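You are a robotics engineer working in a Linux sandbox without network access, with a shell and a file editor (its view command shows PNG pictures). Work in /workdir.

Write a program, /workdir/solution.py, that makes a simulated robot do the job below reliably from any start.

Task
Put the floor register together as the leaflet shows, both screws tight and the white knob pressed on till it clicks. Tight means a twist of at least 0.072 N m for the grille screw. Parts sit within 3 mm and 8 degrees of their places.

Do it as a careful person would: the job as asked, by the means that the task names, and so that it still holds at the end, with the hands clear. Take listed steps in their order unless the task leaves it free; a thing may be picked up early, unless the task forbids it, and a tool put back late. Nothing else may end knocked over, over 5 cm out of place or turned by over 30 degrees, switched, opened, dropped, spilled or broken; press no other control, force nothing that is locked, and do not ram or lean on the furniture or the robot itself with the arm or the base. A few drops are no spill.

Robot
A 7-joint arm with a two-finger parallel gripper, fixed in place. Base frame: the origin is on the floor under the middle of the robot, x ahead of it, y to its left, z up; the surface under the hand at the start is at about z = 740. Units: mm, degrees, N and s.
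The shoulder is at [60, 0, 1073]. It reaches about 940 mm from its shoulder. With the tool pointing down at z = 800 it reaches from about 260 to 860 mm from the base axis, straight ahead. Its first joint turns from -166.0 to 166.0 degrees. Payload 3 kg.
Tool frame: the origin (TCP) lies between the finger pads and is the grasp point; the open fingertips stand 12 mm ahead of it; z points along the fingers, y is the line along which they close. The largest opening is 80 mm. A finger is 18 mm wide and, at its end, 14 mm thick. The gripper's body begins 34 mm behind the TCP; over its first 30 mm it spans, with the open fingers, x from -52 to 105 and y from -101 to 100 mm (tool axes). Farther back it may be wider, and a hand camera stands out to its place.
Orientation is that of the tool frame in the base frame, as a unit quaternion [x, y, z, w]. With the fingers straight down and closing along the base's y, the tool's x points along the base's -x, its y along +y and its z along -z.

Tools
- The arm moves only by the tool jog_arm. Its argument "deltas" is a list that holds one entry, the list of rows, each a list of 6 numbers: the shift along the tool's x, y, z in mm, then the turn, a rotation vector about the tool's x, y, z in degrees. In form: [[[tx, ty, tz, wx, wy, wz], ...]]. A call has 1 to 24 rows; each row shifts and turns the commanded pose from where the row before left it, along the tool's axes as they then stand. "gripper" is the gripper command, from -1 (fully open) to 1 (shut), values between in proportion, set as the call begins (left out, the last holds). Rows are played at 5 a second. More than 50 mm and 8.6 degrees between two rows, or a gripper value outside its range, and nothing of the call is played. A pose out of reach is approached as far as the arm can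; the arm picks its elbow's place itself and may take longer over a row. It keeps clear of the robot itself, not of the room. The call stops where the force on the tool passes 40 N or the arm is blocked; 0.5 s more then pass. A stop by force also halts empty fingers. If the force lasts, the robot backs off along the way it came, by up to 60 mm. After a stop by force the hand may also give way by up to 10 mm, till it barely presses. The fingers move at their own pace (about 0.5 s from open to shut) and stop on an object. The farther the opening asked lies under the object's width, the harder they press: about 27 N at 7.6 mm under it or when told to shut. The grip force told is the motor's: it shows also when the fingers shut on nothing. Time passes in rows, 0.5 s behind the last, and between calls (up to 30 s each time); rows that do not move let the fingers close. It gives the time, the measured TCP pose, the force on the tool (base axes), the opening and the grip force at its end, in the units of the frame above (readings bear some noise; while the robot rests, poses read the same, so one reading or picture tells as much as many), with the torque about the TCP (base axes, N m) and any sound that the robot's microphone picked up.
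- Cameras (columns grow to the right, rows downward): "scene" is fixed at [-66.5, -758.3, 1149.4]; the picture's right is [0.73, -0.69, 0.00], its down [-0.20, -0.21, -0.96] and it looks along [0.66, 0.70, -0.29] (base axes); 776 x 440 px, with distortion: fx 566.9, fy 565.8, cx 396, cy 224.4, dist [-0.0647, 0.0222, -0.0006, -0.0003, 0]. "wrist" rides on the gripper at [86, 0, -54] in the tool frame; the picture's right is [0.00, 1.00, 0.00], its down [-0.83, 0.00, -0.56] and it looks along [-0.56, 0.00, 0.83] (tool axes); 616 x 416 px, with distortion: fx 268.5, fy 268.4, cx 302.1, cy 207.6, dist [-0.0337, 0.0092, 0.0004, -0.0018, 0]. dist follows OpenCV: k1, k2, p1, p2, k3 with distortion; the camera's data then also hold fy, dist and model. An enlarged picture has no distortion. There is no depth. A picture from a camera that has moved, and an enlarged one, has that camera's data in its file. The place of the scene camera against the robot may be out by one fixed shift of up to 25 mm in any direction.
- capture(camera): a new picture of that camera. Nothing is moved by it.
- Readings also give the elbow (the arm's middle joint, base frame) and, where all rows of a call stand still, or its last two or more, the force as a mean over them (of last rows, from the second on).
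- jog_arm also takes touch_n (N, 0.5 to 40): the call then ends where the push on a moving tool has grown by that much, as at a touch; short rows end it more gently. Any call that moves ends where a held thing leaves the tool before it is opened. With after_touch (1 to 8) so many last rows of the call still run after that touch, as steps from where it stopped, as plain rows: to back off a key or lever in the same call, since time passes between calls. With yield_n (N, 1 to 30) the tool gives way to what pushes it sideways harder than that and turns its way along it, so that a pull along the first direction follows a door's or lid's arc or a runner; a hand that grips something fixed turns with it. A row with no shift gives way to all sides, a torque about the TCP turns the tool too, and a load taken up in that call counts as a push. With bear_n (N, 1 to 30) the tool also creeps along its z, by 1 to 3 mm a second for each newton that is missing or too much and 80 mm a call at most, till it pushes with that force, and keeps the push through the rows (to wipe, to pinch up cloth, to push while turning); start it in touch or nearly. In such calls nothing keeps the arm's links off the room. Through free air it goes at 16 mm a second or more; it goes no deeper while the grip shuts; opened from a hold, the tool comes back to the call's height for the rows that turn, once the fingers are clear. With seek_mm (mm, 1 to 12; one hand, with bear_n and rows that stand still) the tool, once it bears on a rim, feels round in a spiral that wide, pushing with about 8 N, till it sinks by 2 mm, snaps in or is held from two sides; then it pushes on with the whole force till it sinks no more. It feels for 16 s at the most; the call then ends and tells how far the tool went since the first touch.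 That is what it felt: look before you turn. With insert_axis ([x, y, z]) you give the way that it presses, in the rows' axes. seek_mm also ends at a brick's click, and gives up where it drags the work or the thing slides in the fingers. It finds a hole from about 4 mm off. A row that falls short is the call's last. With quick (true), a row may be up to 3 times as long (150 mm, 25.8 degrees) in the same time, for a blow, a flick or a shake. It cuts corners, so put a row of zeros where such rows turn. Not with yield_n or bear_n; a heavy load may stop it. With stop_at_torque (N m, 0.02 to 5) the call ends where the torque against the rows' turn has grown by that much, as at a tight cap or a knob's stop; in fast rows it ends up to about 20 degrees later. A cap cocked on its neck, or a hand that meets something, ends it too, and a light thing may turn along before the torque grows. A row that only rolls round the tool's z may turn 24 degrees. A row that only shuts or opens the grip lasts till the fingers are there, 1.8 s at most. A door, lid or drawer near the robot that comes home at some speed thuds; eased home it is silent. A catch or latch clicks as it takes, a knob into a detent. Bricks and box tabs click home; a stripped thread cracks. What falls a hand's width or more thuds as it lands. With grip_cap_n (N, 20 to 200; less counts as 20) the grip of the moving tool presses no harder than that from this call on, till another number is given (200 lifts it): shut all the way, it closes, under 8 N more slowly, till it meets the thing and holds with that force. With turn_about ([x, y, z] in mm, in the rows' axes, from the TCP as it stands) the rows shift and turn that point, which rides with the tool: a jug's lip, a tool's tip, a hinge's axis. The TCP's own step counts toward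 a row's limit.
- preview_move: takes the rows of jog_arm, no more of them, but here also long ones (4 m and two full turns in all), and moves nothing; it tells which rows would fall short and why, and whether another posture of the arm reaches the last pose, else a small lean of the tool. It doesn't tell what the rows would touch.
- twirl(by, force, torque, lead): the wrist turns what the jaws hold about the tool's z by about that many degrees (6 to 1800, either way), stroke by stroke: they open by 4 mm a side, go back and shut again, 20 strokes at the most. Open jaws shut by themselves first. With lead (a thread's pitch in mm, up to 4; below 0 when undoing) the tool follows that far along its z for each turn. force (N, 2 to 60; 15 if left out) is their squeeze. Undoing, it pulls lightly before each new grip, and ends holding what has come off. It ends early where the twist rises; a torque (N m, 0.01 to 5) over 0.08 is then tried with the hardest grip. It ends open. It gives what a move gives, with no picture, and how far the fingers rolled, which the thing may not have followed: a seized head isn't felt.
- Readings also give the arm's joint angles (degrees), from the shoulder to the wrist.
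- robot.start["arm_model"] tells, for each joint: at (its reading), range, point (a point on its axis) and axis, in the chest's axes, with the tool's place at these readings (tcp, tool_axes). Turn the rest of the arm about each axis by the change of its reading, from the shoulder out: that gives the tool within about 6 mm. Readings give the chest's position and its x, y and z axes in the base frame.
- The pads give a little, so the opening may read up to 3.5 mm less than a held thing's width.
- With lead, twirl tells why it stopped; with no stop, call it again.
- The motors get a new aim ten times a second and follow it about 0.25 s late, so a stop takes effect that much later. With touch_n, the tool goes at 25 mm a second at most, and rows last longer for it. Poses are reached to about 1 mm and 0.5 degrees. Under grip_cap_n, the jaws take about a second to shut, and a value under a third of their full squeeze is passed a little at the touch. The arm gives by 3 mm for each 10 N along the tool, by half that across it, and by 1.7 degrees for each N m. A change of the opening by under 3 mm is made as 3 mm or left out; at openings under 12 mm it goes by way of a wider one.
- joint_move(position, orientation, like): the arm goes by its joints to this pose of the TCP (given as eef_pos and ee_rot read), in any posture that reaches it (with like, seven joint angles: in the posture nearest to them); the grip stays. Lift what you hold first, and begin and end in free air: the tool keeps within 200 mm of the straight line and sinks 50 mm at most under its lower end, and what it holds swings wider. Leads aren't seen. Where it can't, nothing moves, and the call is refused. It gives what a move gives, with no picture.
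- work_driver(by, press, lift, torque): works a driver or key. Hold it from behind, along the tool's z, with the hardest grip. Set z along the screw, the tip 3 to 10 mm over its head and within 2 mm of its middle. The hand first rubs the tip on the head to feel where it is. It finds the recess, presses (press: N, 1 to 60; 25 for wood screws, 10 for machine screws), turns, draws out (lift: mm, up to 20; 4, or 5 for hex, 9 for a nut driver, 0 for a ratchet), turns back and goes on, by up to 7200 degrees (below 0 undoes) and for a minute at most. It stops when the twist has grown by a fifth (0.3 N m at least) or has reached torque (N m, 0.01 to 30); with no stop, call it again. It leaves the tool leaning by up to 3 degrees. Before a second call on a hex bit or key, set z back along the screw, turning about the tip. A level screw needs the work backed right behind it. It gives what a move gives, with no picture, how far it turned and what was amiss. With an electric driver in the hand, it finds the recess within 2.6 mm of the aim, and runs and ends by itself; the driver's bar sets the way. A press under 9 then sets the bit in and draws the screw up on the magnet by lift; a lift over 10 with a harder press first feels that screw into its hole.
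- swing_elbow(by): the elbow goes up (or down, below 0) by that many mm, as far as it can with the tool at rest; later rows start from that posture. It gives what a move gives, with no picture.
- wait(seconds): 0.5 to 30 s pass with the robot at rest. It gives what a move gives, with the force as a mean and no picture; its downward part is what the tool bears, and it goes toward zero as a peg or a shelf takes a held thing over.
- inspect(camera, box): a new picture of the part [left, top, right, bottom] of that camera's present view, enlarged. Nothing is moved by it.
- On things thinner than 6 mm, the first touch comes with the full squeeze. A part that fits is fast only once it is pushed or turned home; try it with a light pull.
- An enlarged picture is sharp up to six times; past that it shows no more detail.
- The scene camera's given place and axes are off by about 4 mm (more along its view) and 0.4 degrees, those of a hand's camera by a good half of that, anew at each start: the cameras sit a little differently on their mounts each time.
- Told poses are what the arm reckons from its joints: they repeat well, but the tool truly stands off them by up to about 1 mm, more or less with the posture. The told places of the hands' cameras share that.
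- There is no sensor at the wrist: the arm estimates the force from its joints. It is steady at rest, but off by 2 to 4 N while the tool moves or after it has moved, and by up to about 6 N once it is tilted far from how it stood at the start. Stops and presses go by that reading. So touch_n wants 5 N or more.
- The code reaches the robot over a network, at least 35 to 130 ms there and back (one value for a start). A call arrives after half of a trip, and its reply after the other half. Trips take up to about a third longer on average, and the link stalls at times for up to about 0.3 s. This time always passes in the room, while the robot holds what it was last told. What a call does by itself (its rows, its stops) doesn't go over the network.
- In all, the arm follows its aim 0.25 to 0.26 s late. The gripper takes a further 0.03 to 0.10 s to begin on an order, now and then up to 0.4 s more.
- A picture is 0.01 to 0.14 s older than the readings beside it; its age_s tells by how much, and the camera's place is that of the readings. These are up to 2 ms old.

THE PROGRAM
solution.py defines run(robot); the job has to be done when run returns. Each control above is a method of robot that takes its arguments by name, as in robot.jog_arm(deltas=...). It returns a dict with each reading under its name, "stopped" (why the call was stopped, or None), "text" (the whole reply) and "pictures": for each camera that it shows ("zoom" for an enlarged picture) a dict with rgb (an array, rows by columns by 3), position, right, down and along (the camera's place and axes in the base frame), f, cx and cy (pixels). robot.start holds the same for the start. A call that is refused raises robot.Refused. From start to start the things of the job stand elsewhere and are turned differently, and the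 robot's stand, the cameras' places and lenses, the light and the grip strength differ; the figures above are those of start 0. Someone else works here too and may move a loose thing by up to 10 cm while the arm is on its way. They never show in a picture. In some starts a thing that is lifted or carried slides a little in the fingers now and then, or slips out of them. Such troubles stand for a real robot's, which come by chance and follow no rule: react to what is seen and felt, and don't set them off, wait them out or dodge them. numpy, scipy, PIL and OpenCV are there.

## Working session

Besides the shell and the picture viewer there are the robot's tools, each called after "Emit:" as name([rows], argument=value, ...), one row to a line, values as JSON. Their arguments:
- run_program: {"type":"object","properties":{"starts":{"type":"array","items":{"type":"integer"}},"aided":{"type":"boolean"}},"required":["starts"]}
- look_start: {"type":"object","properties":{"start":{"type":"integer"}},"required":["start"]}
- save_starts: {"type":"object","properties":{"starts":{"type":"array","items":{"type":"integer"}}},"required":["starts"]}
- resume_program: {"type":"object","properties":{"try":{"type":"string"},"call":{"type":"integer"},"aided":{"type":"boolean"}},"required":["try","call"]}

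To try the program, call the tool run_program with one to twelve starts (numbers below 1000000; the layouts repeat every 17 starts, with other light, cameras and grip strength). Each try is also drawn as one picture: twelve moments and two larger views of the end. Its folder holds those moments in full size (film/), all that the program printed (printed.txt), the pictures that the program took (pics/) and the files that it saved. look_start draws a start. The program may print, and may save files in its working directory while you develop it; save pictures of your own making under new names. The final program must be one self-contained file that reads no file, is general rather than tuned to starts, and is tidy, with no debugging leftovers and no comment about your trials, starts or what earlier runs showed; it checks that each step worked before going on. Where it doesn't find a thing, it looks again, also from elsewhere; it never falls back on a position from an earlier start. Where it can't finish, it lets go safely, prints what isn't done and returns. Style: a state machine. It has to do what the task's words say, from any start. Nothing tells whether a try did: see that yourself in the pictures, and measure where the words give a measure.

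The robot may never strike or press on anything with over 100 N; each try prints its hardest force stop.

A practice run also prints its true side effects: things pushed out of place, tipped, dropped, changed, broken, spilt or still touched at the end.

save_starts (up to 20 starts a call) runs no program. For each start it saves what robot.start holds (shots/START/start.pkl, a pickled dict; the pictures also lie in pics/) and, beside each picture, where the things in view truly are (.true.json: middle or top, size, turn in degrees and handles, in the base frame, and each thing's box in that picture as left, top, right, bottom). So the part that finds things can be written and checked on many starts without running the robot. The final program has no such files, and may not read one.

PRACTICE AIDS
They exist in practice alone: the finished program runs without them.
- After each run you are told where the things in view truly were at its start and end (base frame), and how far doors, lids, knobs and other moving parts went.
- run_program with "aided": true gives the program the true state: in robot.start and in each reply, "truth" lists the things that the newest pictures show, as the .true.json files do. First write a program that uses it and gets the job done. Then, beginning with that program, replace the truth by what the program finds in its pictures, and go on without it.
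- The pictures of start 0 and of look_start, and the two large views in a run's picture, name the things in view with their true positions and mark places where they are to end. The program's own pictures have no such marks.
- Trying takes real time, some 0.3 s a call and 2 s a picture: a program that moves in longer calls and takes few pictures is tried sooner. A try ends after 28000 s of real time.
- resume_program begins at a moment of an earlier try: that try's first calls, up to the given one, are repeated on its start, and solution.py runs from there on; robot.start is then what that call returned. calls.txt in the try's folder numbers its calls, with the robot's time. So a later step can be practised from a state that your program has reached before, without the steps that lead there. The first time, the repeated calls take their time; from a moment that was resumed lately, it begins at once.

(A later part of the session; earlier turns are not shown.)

```bash
cd /workdir; ls; ls dev; wc -l dev/p*.py; cat dev/p4_job.py
```

```text
dev
dev_bak1
dev_bak2
dev_bak3
dev_bak4
dev_bak5
dev_bak6
pics
runs
shots
solution.py
start0
tmp
base.py
build.py
debug.py
ed.py
ev.sh
fits.py
lg.sh
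lint.py
mont.py
p0_base.py
p1_vision.py
p2_parts.py
p3_arm.py
p4_job.py
p5_steps.py
p6_screws.py
p7_driver.py
p9_run.py
survey_test.py
t.py
tools.py
x1.py
x2.py
x_knob.py
xa.py
xb.py
   128 dev/p0_base.py
   359 dev/p1_vision.py
   118 dev/p2_parts.py
   294 dev/p3_arm.py
   667 dev/p4_job.py
   260 dev/p5_steps.py
   294 dev/p6_screws.py
   216 dev/p7_driver.py
   204 dev/p9_run.py
  2540 total


# ---------------------------------------------------------------- finding and handling things

class Sought(NamedTuple):
    """How a kind of thing is sought: by which mark at which level, and how it lies from there."""
    shape: Shape
    mark: Shape
    level: float
    yaws: range
    apart: tuple
    least: float
    lies: tuple = ((0, 0, 0, 0, 0, 0),)


class Long(NamedTuple):
    """A long thing in any attitude shows its tone within radius of its spine's x axis."""
    shape: Shape
    tone: str
    spine: np.ndarray
    length: float
    radius: float
    spins: tuple


class Grip(NamedTuple):
    """Where a thing can be pinched: the point, the line along which, and its width there."""
    point: tuple
    across: tuple
    width: float
    cost: float = 0.0


SOUGHT = {
    "grille": Sought(GRILLE, GRILLE, 11, range(0, 180, 2), (250, 100), 0.35),
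    "tie bar": Sought(BAR, BAR, 22, range(0, 180, 2), (250, 30), 0.25, ((0, 0, 5, 0, 0, 0),)),
    "driver": Sought(DRIVER_CAPS, DRIVER, 16, range(0, 360, 3), (40, 40), 0.12, (DRIVER_LIE,)),
    "louver": Sought(LOUVER, BLADE, 1, range(0, 180, 4), (30, 80), 0.2,
                     ((-2.5, 0, 0, 0, 0, 0), (2.5, 0, 0, 0, 0, 180))),
    "knob": Sought(KNOB, KNOB, 17, range(1), (30, 30), 0.3),
    "screw": Sought(SCREW, SCREW, 6, range(0, 360, 30), (25, 25), 0.3),
    "block": Sought(BLOCK, BLOCK, 15, range(0, 180, 6), (70, 40), 0.23),
}
SPINS = tuple(range(0, 360, 30))
LONG = {
    "louver": [Long(LOUVER, "brass", make_pose([-17.1, 0, 2.5], turn_z(90)), 102, 7, SPINS),
               Long(LOUVER, "grey", make_pose([2.5, 0, 0.6], turn_z(90)), 88, 22, SPINS)],
    "tie bar": [Long(BAR, "red", make_pose([0, 0, 12]), 276, 16, SPINS)],
    "grille": [Long(GRILLE, "copper", make_pose([0, 0, 9]), 350, 80, (0, 10, -10, 20, -20, 32, -32))],
    "driver": [Long(DRIVER_CAPS, "brass", make_pose([25.5, 0, 0]), 101, 22, (0,))],
}
GRIPS = {
    "louver": [Grip((0, 0, 14), (0, 1, 0), 12), Grip((0, 0, 14), (1, 0, 0), 16, 1)]
    + [Grip((0, y, 1.5), (1, 0, 0), 39.5, 3) for y in (-26, 26)]
    + [Grip((x, y, 1), (0, 0, 1), 3, 3) for x in (-14, 14) for y in (-26, 26)],
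    "tie bar": [Grip((0, 0, 36), (0, 1, 0), 4), Grip((0, 0, 49), (1, 0, 0), 5.5),
                Grip((0, 0, 34), (1, 0, 0), 15, 6)],
    "grille": [Grip((0, 0, 8), (0, 1, 0), 22)],
    "driver": [Grip((x, 0, 0), (0, 1, 0), 32, abs(x - 22) / 8) for x in (4, 22)],
    "knob": [Grip((0, 0, 8), (0, 1, 0), 19.5), Grip((0, 0, 9), (0, 0, 1), 18, 2)],
}
LAYING_TURNS = np.array([hand_down(0, tilt, roll) for tilt in range(-46, 43, 2) for roll in range(-14, 15, 2)])
ROUND_ABOUT = {"driver": (1, 0, 0), "knob": (0, 0, 1)}
# How far a load keeps from the open register until it has to go over it.
BERTH = {"louver": 78, "screw": 30, "knob": 30}
FLAT = (8, 8, 0, 0, 0, 8)
TIP_REACH = 12.5
CLEARANCE = 22.0
EASY_REACH = 800.0


class Hands:
    """Looking, moving, picking up and putting down; the job's steps build on these.

    held is the thing in the fingers, with its pose in the tool's axes. stray is a thing that was
    let go or lost and has not been seen since, with the pose that it is thought to have.
    """

    def __init__(self, robot):
        self.robot = robot
        self.arm = Arm(robot)
        self.camera = Camera(robot, self.arm)
        self.bench = None
        self.calibrated = False
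        self.surveys = itertools.count()
        self.chance = np.random.default_rng(0)
        self.held, self.stray = None, None
        self.home, self.widths = None, None

    # -- moving

    def load(self):
        """Points over the held thing, in the tool's axes."""
        if self.held is None:
            return ()
        return apply(self.held.pose, np.concatenate([skin(b, 10) for b in BULK[self.held.kind]]))

    def clear_level(self, pose, opening, load):
        """(level, room): the lowest level, from this pose up, with room to spare, or with most."""
        rooms = {}
        for lift in (0, 8, 16, 28, 40, 55, 70, 90, 115, 150, 200, 270, 350):
            rooms[lift] = self.bench.room(raised(pose, lift), opening, load=load)
            if rooms[lift] >= CLEARANCE:
                break
        lift = max(rooms, key=lambda lift: rooms[lift] - lift / 100)
        return pose[2, 3] + lift, rooms[lift]

    def route(self, stops, opening, step):
        """(poses, least room) over whatever stands between the stops; a load goes no higher than need be."""
        poses, load = [stops[0].copy()], self.load()
        for start, goal in zip(stops, stops[1:]):
            corners = np.array([start[:2, 3], goal[:2, 3]])
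            if self.held and self.held.kind in BERTH:
                corners = self.bench.way_round(start[:3, 3], goal[:3, 3], BERTH[self.held.kind])
            run = np.r_[0, np.cumsum(np.linalg.norm(np.diff(corners, axis=0), axis=1) + 0.1)]
            leg = way(start, goal, math.inf, 7.5, fewest=run[-1] / (step - 2))
            for pose, at in zip(leg, np.linspace(0, run[-1], len(leg) + 1)[1:]):
                pose[:2, 3] = [np.interp(at, run, corners[:, axis]) for axis in (0, 1)]
            poses += leg
        if self.held:
            for pose in poses:
                pose[2, 3] = min(stops[0][2, 3], stops[-1][2, 3])
        levels, rooms = zip(*[self.clear_level(pose, opening, load) for pose in poses])
        for index, pose in enumerate(poses):
            pose[2, 3] = max(levels[max(0, index - 1):index + 2])
        return poses, min(rooms[1:])

    def open_air(self, pose):
        """This pose, moved to where nothing tall stands near."""
        x, _, z = apply(inverse(self.bench.pose), pose[:3, 3])
        return make_pose(self.bench.at(np.clip(x, -280, 280), -110, z), pose[:3, :3])

    def travel(self, goal, width=None):
        """To the goal; where something tall is in the way, the hand turns in the open."""
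        arm = self.arm
        opening, step = max(arm.width, width or 0), 28 if self.held else 40
        if self.bench.room(goal, opening, load=self.load()) < -1:
            raise Trouble("no room for the hand")
        poses, room = self.route([arm.aim, goal], opening, step)
        if room < 10:
            detour = self.route([arm.aim, self.open_air(arm.aim), self.open_air(goal), goal], opening, step)
            poses, room = detour if detour[1] > room + 2 else (poses, room)
        if room < 2:
            raise Trouble("no free way for the hand")
        options = {} if width is None else {"gripper": 1 - width / 40}
        arm.go(*poses, goal, step=step, **options)

    def untangle(self):
        """After falling short of a pose: back to an easy posture, and plan with more care."""
        arm = self.arm
        arm.caution = min(1.2 * arm.caution, 1.8)
        if self.bench and not self.held:
            place = self.open_air(raised(arm.aim, 220 - arm.height))[:3, 3]
            with contextlib.suppress(OutOfReach):
                self.travel(make_pose(place, hand_down(heading(place) + 45)))
        arm.do("swing_elbow", by=400)

    def cheapest(self, offers, but=(), least_room=1.5, spare=0.0, load=()):
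        """Of (cost, pose, opening, ...) offers, the best for cost, free room and easy reach."""
        best, least = None, np.inf
        for offer in sorted(offers, key=lambda offer: offer[0]):
            strain = self.arm.strain(offer[1])
            cost = offer[0] + 6 * strain ** 2
            if strain < 1 and cost < least:
                room = self.bench.room(offer[1], offer[2], but, load, spare)
                cost += 0.06 * max(0, 12 - room) ** 2
                if room >= least_room and cost < least:
                    best, least = (cost,) + offer[1:], cost
        return best

    def free_spots(self):
        spots = [self.bench.at(x, y) for x in range(-440, 441, 55) for y in range(-170, 101, 45)]
        return [spot for spot in spots
                if min(thing.distance(spot[None]) for thing in self.bench.things) > 50]

    # -- looking

    def face(self, target, distance, yaw=None, elevation=80, width=None):
        """Takes the camera to look at the target from about that side."""
        yaw = heading(target) if yaw is None else yaw
        offers = []
        for aside, lower, farther in itertools.product(
                (0, 20, -20, 45, -45, 90, -90, 135, -135, 180), (0, 10, 20, 32, -12), (1, 1.3, 1.7)):
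            hand = self.camera.vantage(target, distance * farther, yaw + aside, elevation - lower)
            if self.arm.strain(hand) < 0.7:
                hidden = self.bench.hides(target, apply(hand, self.camera.mount[:3, 3]))
                offers.append((abs(aside) / 20 + abs(lower) / 8 + (farther - 1) * 8 + 9 * hidden,
                               hand, max(self.arm.width, width or 0)))
        best = self.cheapest(offers, least_room=20)
        if best is None:
            raise OutOfReach("no place to look from")
        with contextlib.suppress(OutOfReach):
            self.travel(best[1], width)

    def snap(self, target, span):
        """An enlarged picture that reaches span to either side of the target."""
        lens = self.arm.pose @ self.camera.mount
        return self.camera.take(target + box(span, 0.6 * span, 0) @ lens[:3, :3].T)

    def view(self, target, distance, yaw=None, elevation=80, span=None, width=None):
        self.face(target, distance, yaw, elevation, width)
        return self.camera.take() if span is None else self.snap(target, span)

    def close_up(self, shape, pose, margin):
        """A picture of a shape from where the hand stands."""
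        around = box(*[(low - margin, high + margin) for low, high
                       in zip(shape.corners.min(0), shape.corners.max(0))])
        return self.camera.take(apply(pose, around))

    def lookouts(self, again):
        """Takes the camera over each part of the table in turn, the nearest first."""
        spots = [(-300, -120), (-420, 120), (0, 0), (400, 120), (300, -120)] if again else [
            (-370, -30), (0, 20), (370, -30)]
        while spots:
            spot = min(spots, key=lambda s: np.linalg.norm(self.bench.at(*s) - self.arm.pose[:3, 3]))
            spots.remove(spot)
            try:
                self.face(self.bench.at(*spot), 400 if again else 440,
                          yaw_of(self.bench.pose) + (110 if again else 90), 85, 4 if again else 80)
            except OutOfReach:
                continue
            yield spot

    def survey(self):
        """Pictures of the whole table, and in them the loose things that are not known yet."""
        bench = self.bench
        pictures = [self.camera.take() for _ in self.lookouts(again=next(self.surveys) % 2)]
        self.find_leaflet(pictures)
        for kind, count in self.wanted().items():
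            if len(bench.all(kind)) < count:
                self.find(kind, count, pictures)

    def wanted(self):
        raise NotImplementedError

    def find_leaflet(self, pictures):
        bench = self.bench
        known = bench.all("leaflet")
        spots = apply(bench.pose, list(itertools.product(range(-320, 321, 8), range(70, 300, 8), [0])))
        guesses = []
        for yaw in yaw_of(bench.pose) + np.arange(-30, 31, 3):
            contrast = outline_contrast(LEAFLET, pictures, spots, turn_z(yaw))
            guesses.append((contrast.max(), make_pose(spots[contrast.argmax()], turn_z(yaw))))
        guesses.sort(key=lambda guess: -guess[0])
        best = best_fit(fit_shape(LEAFLET, pictures, pose, FLAT, 8, slack=1.5) for _, pose in guesses[:3])
        if best.score > 0.35:
            bench.forget(*known)
            bench.add("leaflet", best.pose)
        elif not known:
            raise Trouble("the leaflet is not in sight")

    def find(self, kind, count, pictures):
        sought, bench = SOUGHT[kind], self.bench
        hiders = bench.hiders([t for t in bench.things if t.kind in ("stand", "screw")], 1)
        plan = Plan(pictures, nudged(bench.pose, [-10, 10, sought.level, 0, 0, 0]), (565, 285), 2,
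                    hiders)
        matches = plan.search(sought.mark, sought.yaws, 7, sought.apart, count + 3, sought.least)
        fits = [(fit_shape(sought.shape, pictures, nudged(pose, lie), FLAT, 8, hiders, 1.2), match)
                for pose, match in matches for lie in sought.lies]
        for fit, _ in sorted(fits, key=lambda pair: -pair[0].score * pair[1]):
            body = apply(fit.pose, sought.shape.middle + box(4, 4, 0) - sought.shape.middle[2] * UP)
            fresh = all(thing.distance(body) > 8 for thing in bench.all(kind))
            if fresh and fit.score > 0.42 and len(bench.all(kind)) < count:
                bench.add(kind, fit.pose)

    def need(self, kind):
        """The known things of a kind; looks for them, twice if need be, where there is none."""
        for _ in range(2):
            if not self.bench.all(kind):
                self.survey()
        if not self.bench.all(kind):
            self.stray = Thing(kind, self.bench.pose)
            raise Trouble(f"no {kind} in sight")
        return self.bench.all(kind)

    def make_stray(self, thing):
        self.bench.forget(thing)
        self.stray = thing

    def lose(self, thing, why):
        """The trouble that a known thing has to be sought anew."""
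        self.make_stray(thing)
        thing.setbacks += 1
        return Trouble(why)

    def refit(self, thing, shape, pictures, spread=FLAT, reach=8, least=0.55):
        """Corrects a thing's pose from nearer pictures."""
        hiders = self.bench.hiders([thing] + self.bench.all("stand") + self.bench.all("louver"))
        fit = fit_shape(shape, pictures, thing.pose, spread, reach, hiders)
        if fit.score < least:
            raise self.lose(thing, f"the {thing.kind} is not where it was")
        thing.pose = fit.pose

    def check_hold(self, shape, picture, spread, reach=6, least=0.5, about=0.0):
        """Measures how the held thing sits in the fingers; spread holds at x = about."""
        hand, pivot = self.arm.pose, make_pose([about, 0, 0])
        shape = Shape(*[(tone, corners - [about, 0, 0]) for tone, corners in shape.solids],
                      sharp=shape.sharp)
        guess = hand @ self.held.pose @ pivot
        fit = best_fit(fit_shape(shape, [picture], raised(guess, -sag), spread, near)
                       for sag, near in ((0, 1.5), (2.5, 1.5), (5, 1.5), (0, reach)))
        if fit.score < least:
            raise Trouble(f"the {self.held.kind} does not sit in the fingers as it should")
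< truncated lines 355-459 >
...                   yield ends

    def search_long(self, kind, spot):
        marks, visited = LONG[kind], []
        span, close = max(190, 0.75 * marks[0].length), 0.6 * marks[0].length + 50
        wide = self.three_views(spot + 20 * UP, span)
        middles = [ends.mean(0) for long in marks for ends in self.spines(long, wide, spot, span)]
        for middle in sorted(middles, key=lambda middle: np.linalg.norm(middle - spot) // 60):
            if all(np.linalg.norm(middle - other) > 25 for other in visited):
                visited.append(middle)
                fit = self.fit_near(kind, self.three_views(middle, close), middle, close)
                if fit.score > 0.45:
                    return fit.pose
        return None

    def fit_near(self, kind, pictures, place, half):
        """The best fit round a place of a long thing that is not one of those known."""
        known = [thing.place for thing in self.bench.things if kind in thing.kind]
        fits = [self.fit_long(long, pictures, ends) for long in LONG[kind]
                for ends in itertools.islice(self.spines(long, pictures, place, half), 1)]
        return best_fit(fit for fit in fits
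                        if all(np.linalg.norm(other - fit.pose[:3, 3]) > 8 for other in known))

    def fit_long(self, long, pictures, ends):
        """The best fit of a long thing whose spine runs through the ends."""
        def fit_at(spine):
            fit = fit_shape(long.shape, pictures, spine @ inverse(long.spine), (5, 5, 5, 10, 10, 10),
                            5 + long.length / 50, slack=0.8)
            corners = apply(fit.pose, long.shape.corners)
            sunk = np.any((corners[:, 2] < TABLE - 4) & self.bench.bears(corners))
            return fit._replace(score=fit.score + 0.05 * (fit.pose[2, 2] - 1) - 0.5 * sunk)

        spines = []
        for first, last in (ends, ends[::-1]):
            along, unseen = unit(last - first), long.length - np.linalg.norm(last - first)
            rot = turn_z(heading(along)) @ turn([0, angle_between(along, UP) - 90, 0])
            for slide, spin in itertools.product((-0.5, 0, 0.5) if unseen > 8 else (0,), long.spins):
                spines.append(make_pose(ends.mean(0) + slide * unseen * along, rot @ turn([spin, 0, 0])))
        best = best_fit(map(fit_at, spines))
        for _ in range(2):
            best = best_fit([best] + [
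                fit_at(nudged(best.pose @ long.spine, [slide * long.length, 0, 0, 0, 0, 0]))
                for slide in (0, 0.03, -0.03, 0.06, -0.06)])
        if long.shape is LOUVER and self.fork_evidence(best.pose, pictures) < 0:
            turned_over = fit_at(nudged(best.pose, [0, 0, 1.2, 180, 0, 0]) @ long.spine)
            return turned_over._replace(score=best.score)
        return best

    @staticmethod
    def fork_evidence(pose, pictures):
        """Above zero if a louver so posed looks rough on its fork's side and smooth on its back."""
        axes = np.meshgrid(np.arange(-9, 10, 0.7), np.arange(-10, 10, 0.7), [0.6])
        patch, evidence = apply(pose, np.stack(axes, -1)[:, :, 0]), 0.0
        for picture in pictures:
            shades = cv2.GaussianBlur(sample(picture.tone("shade"), picture.project(patch)), (0, 0), 1)
            rough = np.abs(cv2.Laplacian(shades, -1, ksize=3))[2:-2, 2:-2].mean()
            facing = unit(picture.eye - pose[:3, 3]) @ pose[:3, 2]
            evidence += facing ** 3 * np.clip(np.log(rough / 0.09 + 1e-3), -2, 1)
        return evidence

    # -- picking up and putting down

    def take_hold(self, thing, grasp, widths):
        """From above the grasp: down, shut, and check that the opening lies within widths."""
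        arm = self.arm
        above = arm.aim[2, 3] - grasp[2, 3]
        arm.go(raised(grasp, above), step=15)
        if arm.feel(-(above - 3) * UP, 10, step=5):
            raise self.lose(thing, f"something is in the way of the {thing.kind}")
        with contextlib.suppress(Trouble):
            arm.settle(grasp, (1.0, 0.8, 0.8), 2, touch_n=12)
        self.shut_on(thing, widths)

    def pinch(self, thing, grip, widths, aside=0.0, sink=2.5):
        """From above the grip: down till the fingertips touch, aside as far as is free, and shut."""
        arm = self.arm
        arm.go(raised(grip, arm.aim[2, 3] - grip[2, 3]), step=15)
        touched = arm.feel((grip[2, 3] + 14 - arm.aim[2, 3]) * UP, 10, step=5)
        if not touched:
            arm.settle(raised(grip, 14), (0.6, 0.6, 0.8), 3, touch_n=12)
            arm.feel(-(14 + sink) * UP, 6)
        if arm.pose[2, 3] > grip[2, 3] + 2.5:
            raise self.lose(thing, f"something is in the way of the {thing.kind}")
        if aside:
            arm.rise(1.5)
            arm.feel(aside * unit(grip[:3, 0] * [1, 1, 0]), 5, step=1)
            arm.feel(-2.5 * UP, 5, step=1)
        self.shut_on(thing, widths)

    def shut_on(self, thing, widths):
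        arm = self.arm
        opening = arm.width
        if not widths[0] < arm.grip(0) < widths[1]:
            arm.grip(opening)
            raise self.lose(thing, f"the fingers missed the {thing.kind}")
        self.bench.forget(thing)
        self.held, self.stray = Thing(thing.kind, inverse(arm.pose) @ thing.pose), None
        self.home, self.widths = thing.pose, widths

    def centre_hold(self, point=(0, 0, 0), across=(0, 1, 0)):
        """The jaws have centred this point of the held thing, and squared its sides there."""
        hold = self.held.pose
        line = hold[:3, :3] @ across
        rot = turn_onto(line, [0, np.sign(line[1]), 0]) @ hold[:3, :3]
        self.held.pose = make_pose(apply(hold, point) * [1, 0, 1] - rot @ point, rot)

    def hand_for(self, pose):
        """The hand's pose that brings the held thing to this pose."""
        return pose @ inverse(self.held.pose)

    def tip(self):
        """Where the working end of the held screw, driver or knob is."""
        return apply(self.arm.pose @ self.held.pose, [TIPS[self.held.kind], 0, 0])

    def tip_is_at(self, point, direction):
        """A touch has shown that, along this direction, the tip is level with the point."""
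        shift = direction * ((point - self.tip()) @ direction)
        self.held.pose = shifted(self.held.pose, shift @ self.arm.pose[:3, :3])

    def upright(self, tip, yaw):
        """The hand that holds the screw or driver plumb, with its tip at that point."""
        hold = self.held.pose
        rot = turn_onto(hand_down(yaw) @ hold[:3, 0], -UP) @ hand_down(yaw)
        return make_pose(tip - rot @ apply(hold, [TIPS[self.held.kind], 0, 0]), rot)

    def slant(self):
        """By how much the held screw or driver points off the fingers' line, toward the camera."""
        return math.degrees(math.atan2(self.held.pose[0, 0], self.held.pose[2, 0]))

    def propped(self, tip, yaw, lean, tilt):
        """The hand, so tilted, with the held thing's tip at a point and its shaft leaning so."""
        pivot = tip - TIPS[self.held.kind] * hand_down(yaw, lean)[:, 2]
        return make_pose(pivot - hand_down(yaw, tilt) @ self.held.place, hand_down(yaw, tilt))

    def swivelled(self, slant):
        """The held thing has been swung in the fingers to this slant."""
        self.held.pose = make_pose(self.held.place,
                                   turn([0, slant - self.slant(), 0]) @ self.held.pose[:3, :3])

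    def put_down(self, pose):
        """Lowers the held thing to about this pose until it rests there, and lets go."""
        self.travel(raised(self.hand_for(pose), 25))
        if not self.arm.feel(-17 * UP, 8, step=3):
            self.arm.feel(-16 * UP, 6)
        self.let_go(self.arm.width + 12, 50)

    def let_go(self, width, height):
        self.arm.grip(width)
        self.held, self.stray = None, Thing(self.held.kind, self.arm.pose @ self.held.pose)
        self.arm.rise(min(height, 15), step=5)
        self.arm.rise(height - min(height, 15), step=25)

    # -- righting a thing that lies awkwardly

    @staticmethod
    def righting(kind, up, turns):
        """(cost, turn): of these turns of the hand, the one that brings the tool's up nearest to up."""
        leans = np.degrees(np.arccos(np.clip(turns[:, 2] @ up, -1, 1)))
        costs = leans / (2 if kind == "tie bar" else 6) + 3 * np.abs(turns[:, 2, 1])
        return costs.min(), turns[costs.argmin()]

    def grip_offers(self, thing, pose, grip, skews):
        """(cost, hand, opening, pose, grip) for each way to put the fingers round this grip."""
        point = apply(pose, grip.point)
        turns = LAYING_TURNS[LAYING_TURNS[:, 2, 0] > -(grip.point[2] + 18) / 100]
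        for across in np.outer((1, -1), pose[:3, :3] @ grip.across):
            slope = 90 - angle_between(across, UP)
            rolls = {float(np.clip(slope + askew, -most, most)) for most in (4, 12, 22) for askew in skews
                     if abs(slope) < most + 28}
            for roll, skew, tilt in itertools.product(rolls, skews, (-48, -40, -28, -14, 0, 14)):
                rot = turn_z(heading(across) - 90 + skew) @ turn([roll, 0, 0]) @ hand_down(0, tilt)
                up = turn_onto(across @ rot, [0, 1, 0]) @ (pose[:3, 2] @ rot)
                cost = (grip.cost + self.righting(thing.kind, up, turns)[0] + abs(tilt) / 15
                        + abs(roll) / 10 + (abs(slope - roll) + abs(skew)) / 4)
                for depth, gap in itertools.product((2, 7, 10.5), (16, 9)):
                    hand = make_pose(point - rot @ [tilt * depth / 90, 0, depth], rot)
                    opening = grip.width + gap
                    sunk = TABLE - apply(hand, np.concatenate(fingertips(opening)))[:, 2].min()
                    if sunk < 1.5:
                        yield (cost + depth / 5 + 12 / gap + self.chance.uniform(0, 1.5),
                               raised(hand, max(sunk, 0)), opening, pose, grip)

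    def plan_rescue(self, thing, skews=(0,)):
        """Any grip on the thing, askew by one of these angles, after which it can be set down right."""
        axis = np.array(ROUND_ABOUT.get(thing.kind, (0, 0, 0)))
        poses = [thing.pose @ make_pose([0, 0, 0], turn(axis * spin))
                 for spin in (range(0, 360, 15) if axis.any() else [0])]
        offers = [offer for pose in poses for grip in GRIPS[thing.kind]
                  for offer in self.grip_offers(thing, pose, grip, skews)]
        if not axis.any():
            offers = [offer for offer in offers if self.arm.strain(offer[1]) < 1 and thing.distance(
                apply(offer[1], hand_skin(2 * math.ceil(offer[2] / 2))), hollow=True) > 1]
        return self.cheapest(offers, [thing], 0.5, spare=3)

    def can_stroke(self, thing, stroke, opening):
        """Whether the fingers can go down at the stroke's start and along it, meeting only the thing."""
        hands = [hand for pair in zip(stroke, stroke[1:]) for hand in [pair[0]] + way(*pair, 25)]
        return (max(map(self.arm.strain, stroke)) < 0.9
                and thing.distance(apply(stroke[0], hand_skin(opening)), hollow=True) > 2
                and all(self.bench.room(hand, opening, spare=3) > 2 for hand in hands))

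    def plan_topple(self, louver):
        """(stroke, opening): fingers to either side of the fork tip an overturned louver back."""
        across, along, fork = louver.pose[:3, :3].T
        if fork[2] > 0.2 or abs(along[2]) > 0.3:
            return None
        ahead = unit(np.cross(along, UP))
        ahead *= -np.sign(ahead @ (fork if fork[2] > -0.95 else across))
        edge = min(apply(louver.pose, [[20, 0, 0], [-20, 0, 2]]), key=lambda point: point @ ahead)
        floor = apply(louver.pose, LOUVER.corners)[:, 2].min()
        for lowest, tilt, side in itertools.product((4, 9, 14), (0, -20), (0, 180)):
            rot = hand_down(heading(ahead) + side, tilt)
            stroke = [make_pose(np.r_[(edge + run * ahead)[:2], floor + height] - TIP_REACH * rot[:, 2], rot)
                      for run, height in ((-18, lowest), (-9, lowest), (16, 21), (50, 21))]
            if self.can_stroke(louver, stroke, 26):
                return stroke, 26
        return None

    def plan_push(self, thing):
        """(stroke, opening): shut fingers move a part of the thing into the open."""
        bench, offers = self.bench, []
        points = np.concatenate([apply(pose, skin(corners, 18)) for pose, corners in thing.boxes()])
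        for point, angle in itertools.product(self.chance.permutation(points)[:100], range(0, 360, 30)):
            ahead = turn_z(angle)[:, 0]
            ends = np.array([point, point + 45 * ahead])
            far = np.maximum(np.linalg.norm(ends[:, :2], axis=1) - EASY_REACH, 0)
            before, after = np.min([other.gaps(ends) + 30 * (other.kind in GRIPS)
                                    for other in bench.things], 0) - 2 * far
            if after > before + 10 and bench.bears(point + 150 * ahead):
                tips = np.r_[point[:2], max(point[2] - 5, bench.level_under(point) + 1.5)]
                for side, tilt in itertools.product(range(0, 360, 90), (0, -20, -38)):
                    rot = hand_down(angle + side, tilt)
                    offers.append((before - after + abs(tilt) / 8 + self.chance.uniform(0, 10), [
                        make_pose(tips + run * ahead - TIP_REACH * rot[:, 2], rot) for run in (-22, 45)]))
        for _, stroke in sorted(offers, key=lambda offer: offer[0]):
            if self.can_stroke(thing, stroke, 0):
                return stroke, 0
        raise Trouble(f"the {thing.kind} lies where the fingers cannot reach it")

    def plan_bed(self, wishes, holds):
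        """A pose for the held thing on the table: one of the wishes, or where a hold is easy."""
        hold, load = self.held.pose, self.load()
        low, body = np.r_[load, np.concatenate(fingertips(self.arm.width))], hand_skin(20)
        spare = (body[body[:, 2] < -15] @ LAYING_TURNS[:, 2].T).min(0) - (low @ LAYING_TURNS[:, 2].T).min(0)
        _, lean = self.righting(self.held.kind, hold[:3, 2], LAYING_TURNS[spare > 4.5])
        lowest = (low @ lean[2]).min()
        beds = [(-20, wish) for wish in wishes] + [
            (0, flat_pose(*spot[:2], yaw_of(self.bench.pose) + yaw))
            for spot in self.free_spots() for yaw in range(0, 360, 45)]
        offers = []
        for cost, bed in beds:
            rot = turn_z(yaw_of(bed) - heading(lean @ hold[:3, 1]) + 90) @ lean
            hand = make_pose([*(bed[:3, 3] - rot @ hold[:3, 3])[:2], TABLE - lowest], rot)
            cost += (np.linalg.norm(hand[:3, 3] - self.arm.pose[:3, 3]) / 80 + self.chance.uniform(0, 1)
                     + 6 * min(self.arm.strain(bed @ easy) for easy in holds))
            offers.append((cost, hand, self.arm.width + 12))
        plan = self.cheapest(offers, least_room=4, spare=8, load=load)
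        if plan is None:
            raise Trouble(f"no free place for the {self.held.kind}")
        return plan[1] @ hold
```

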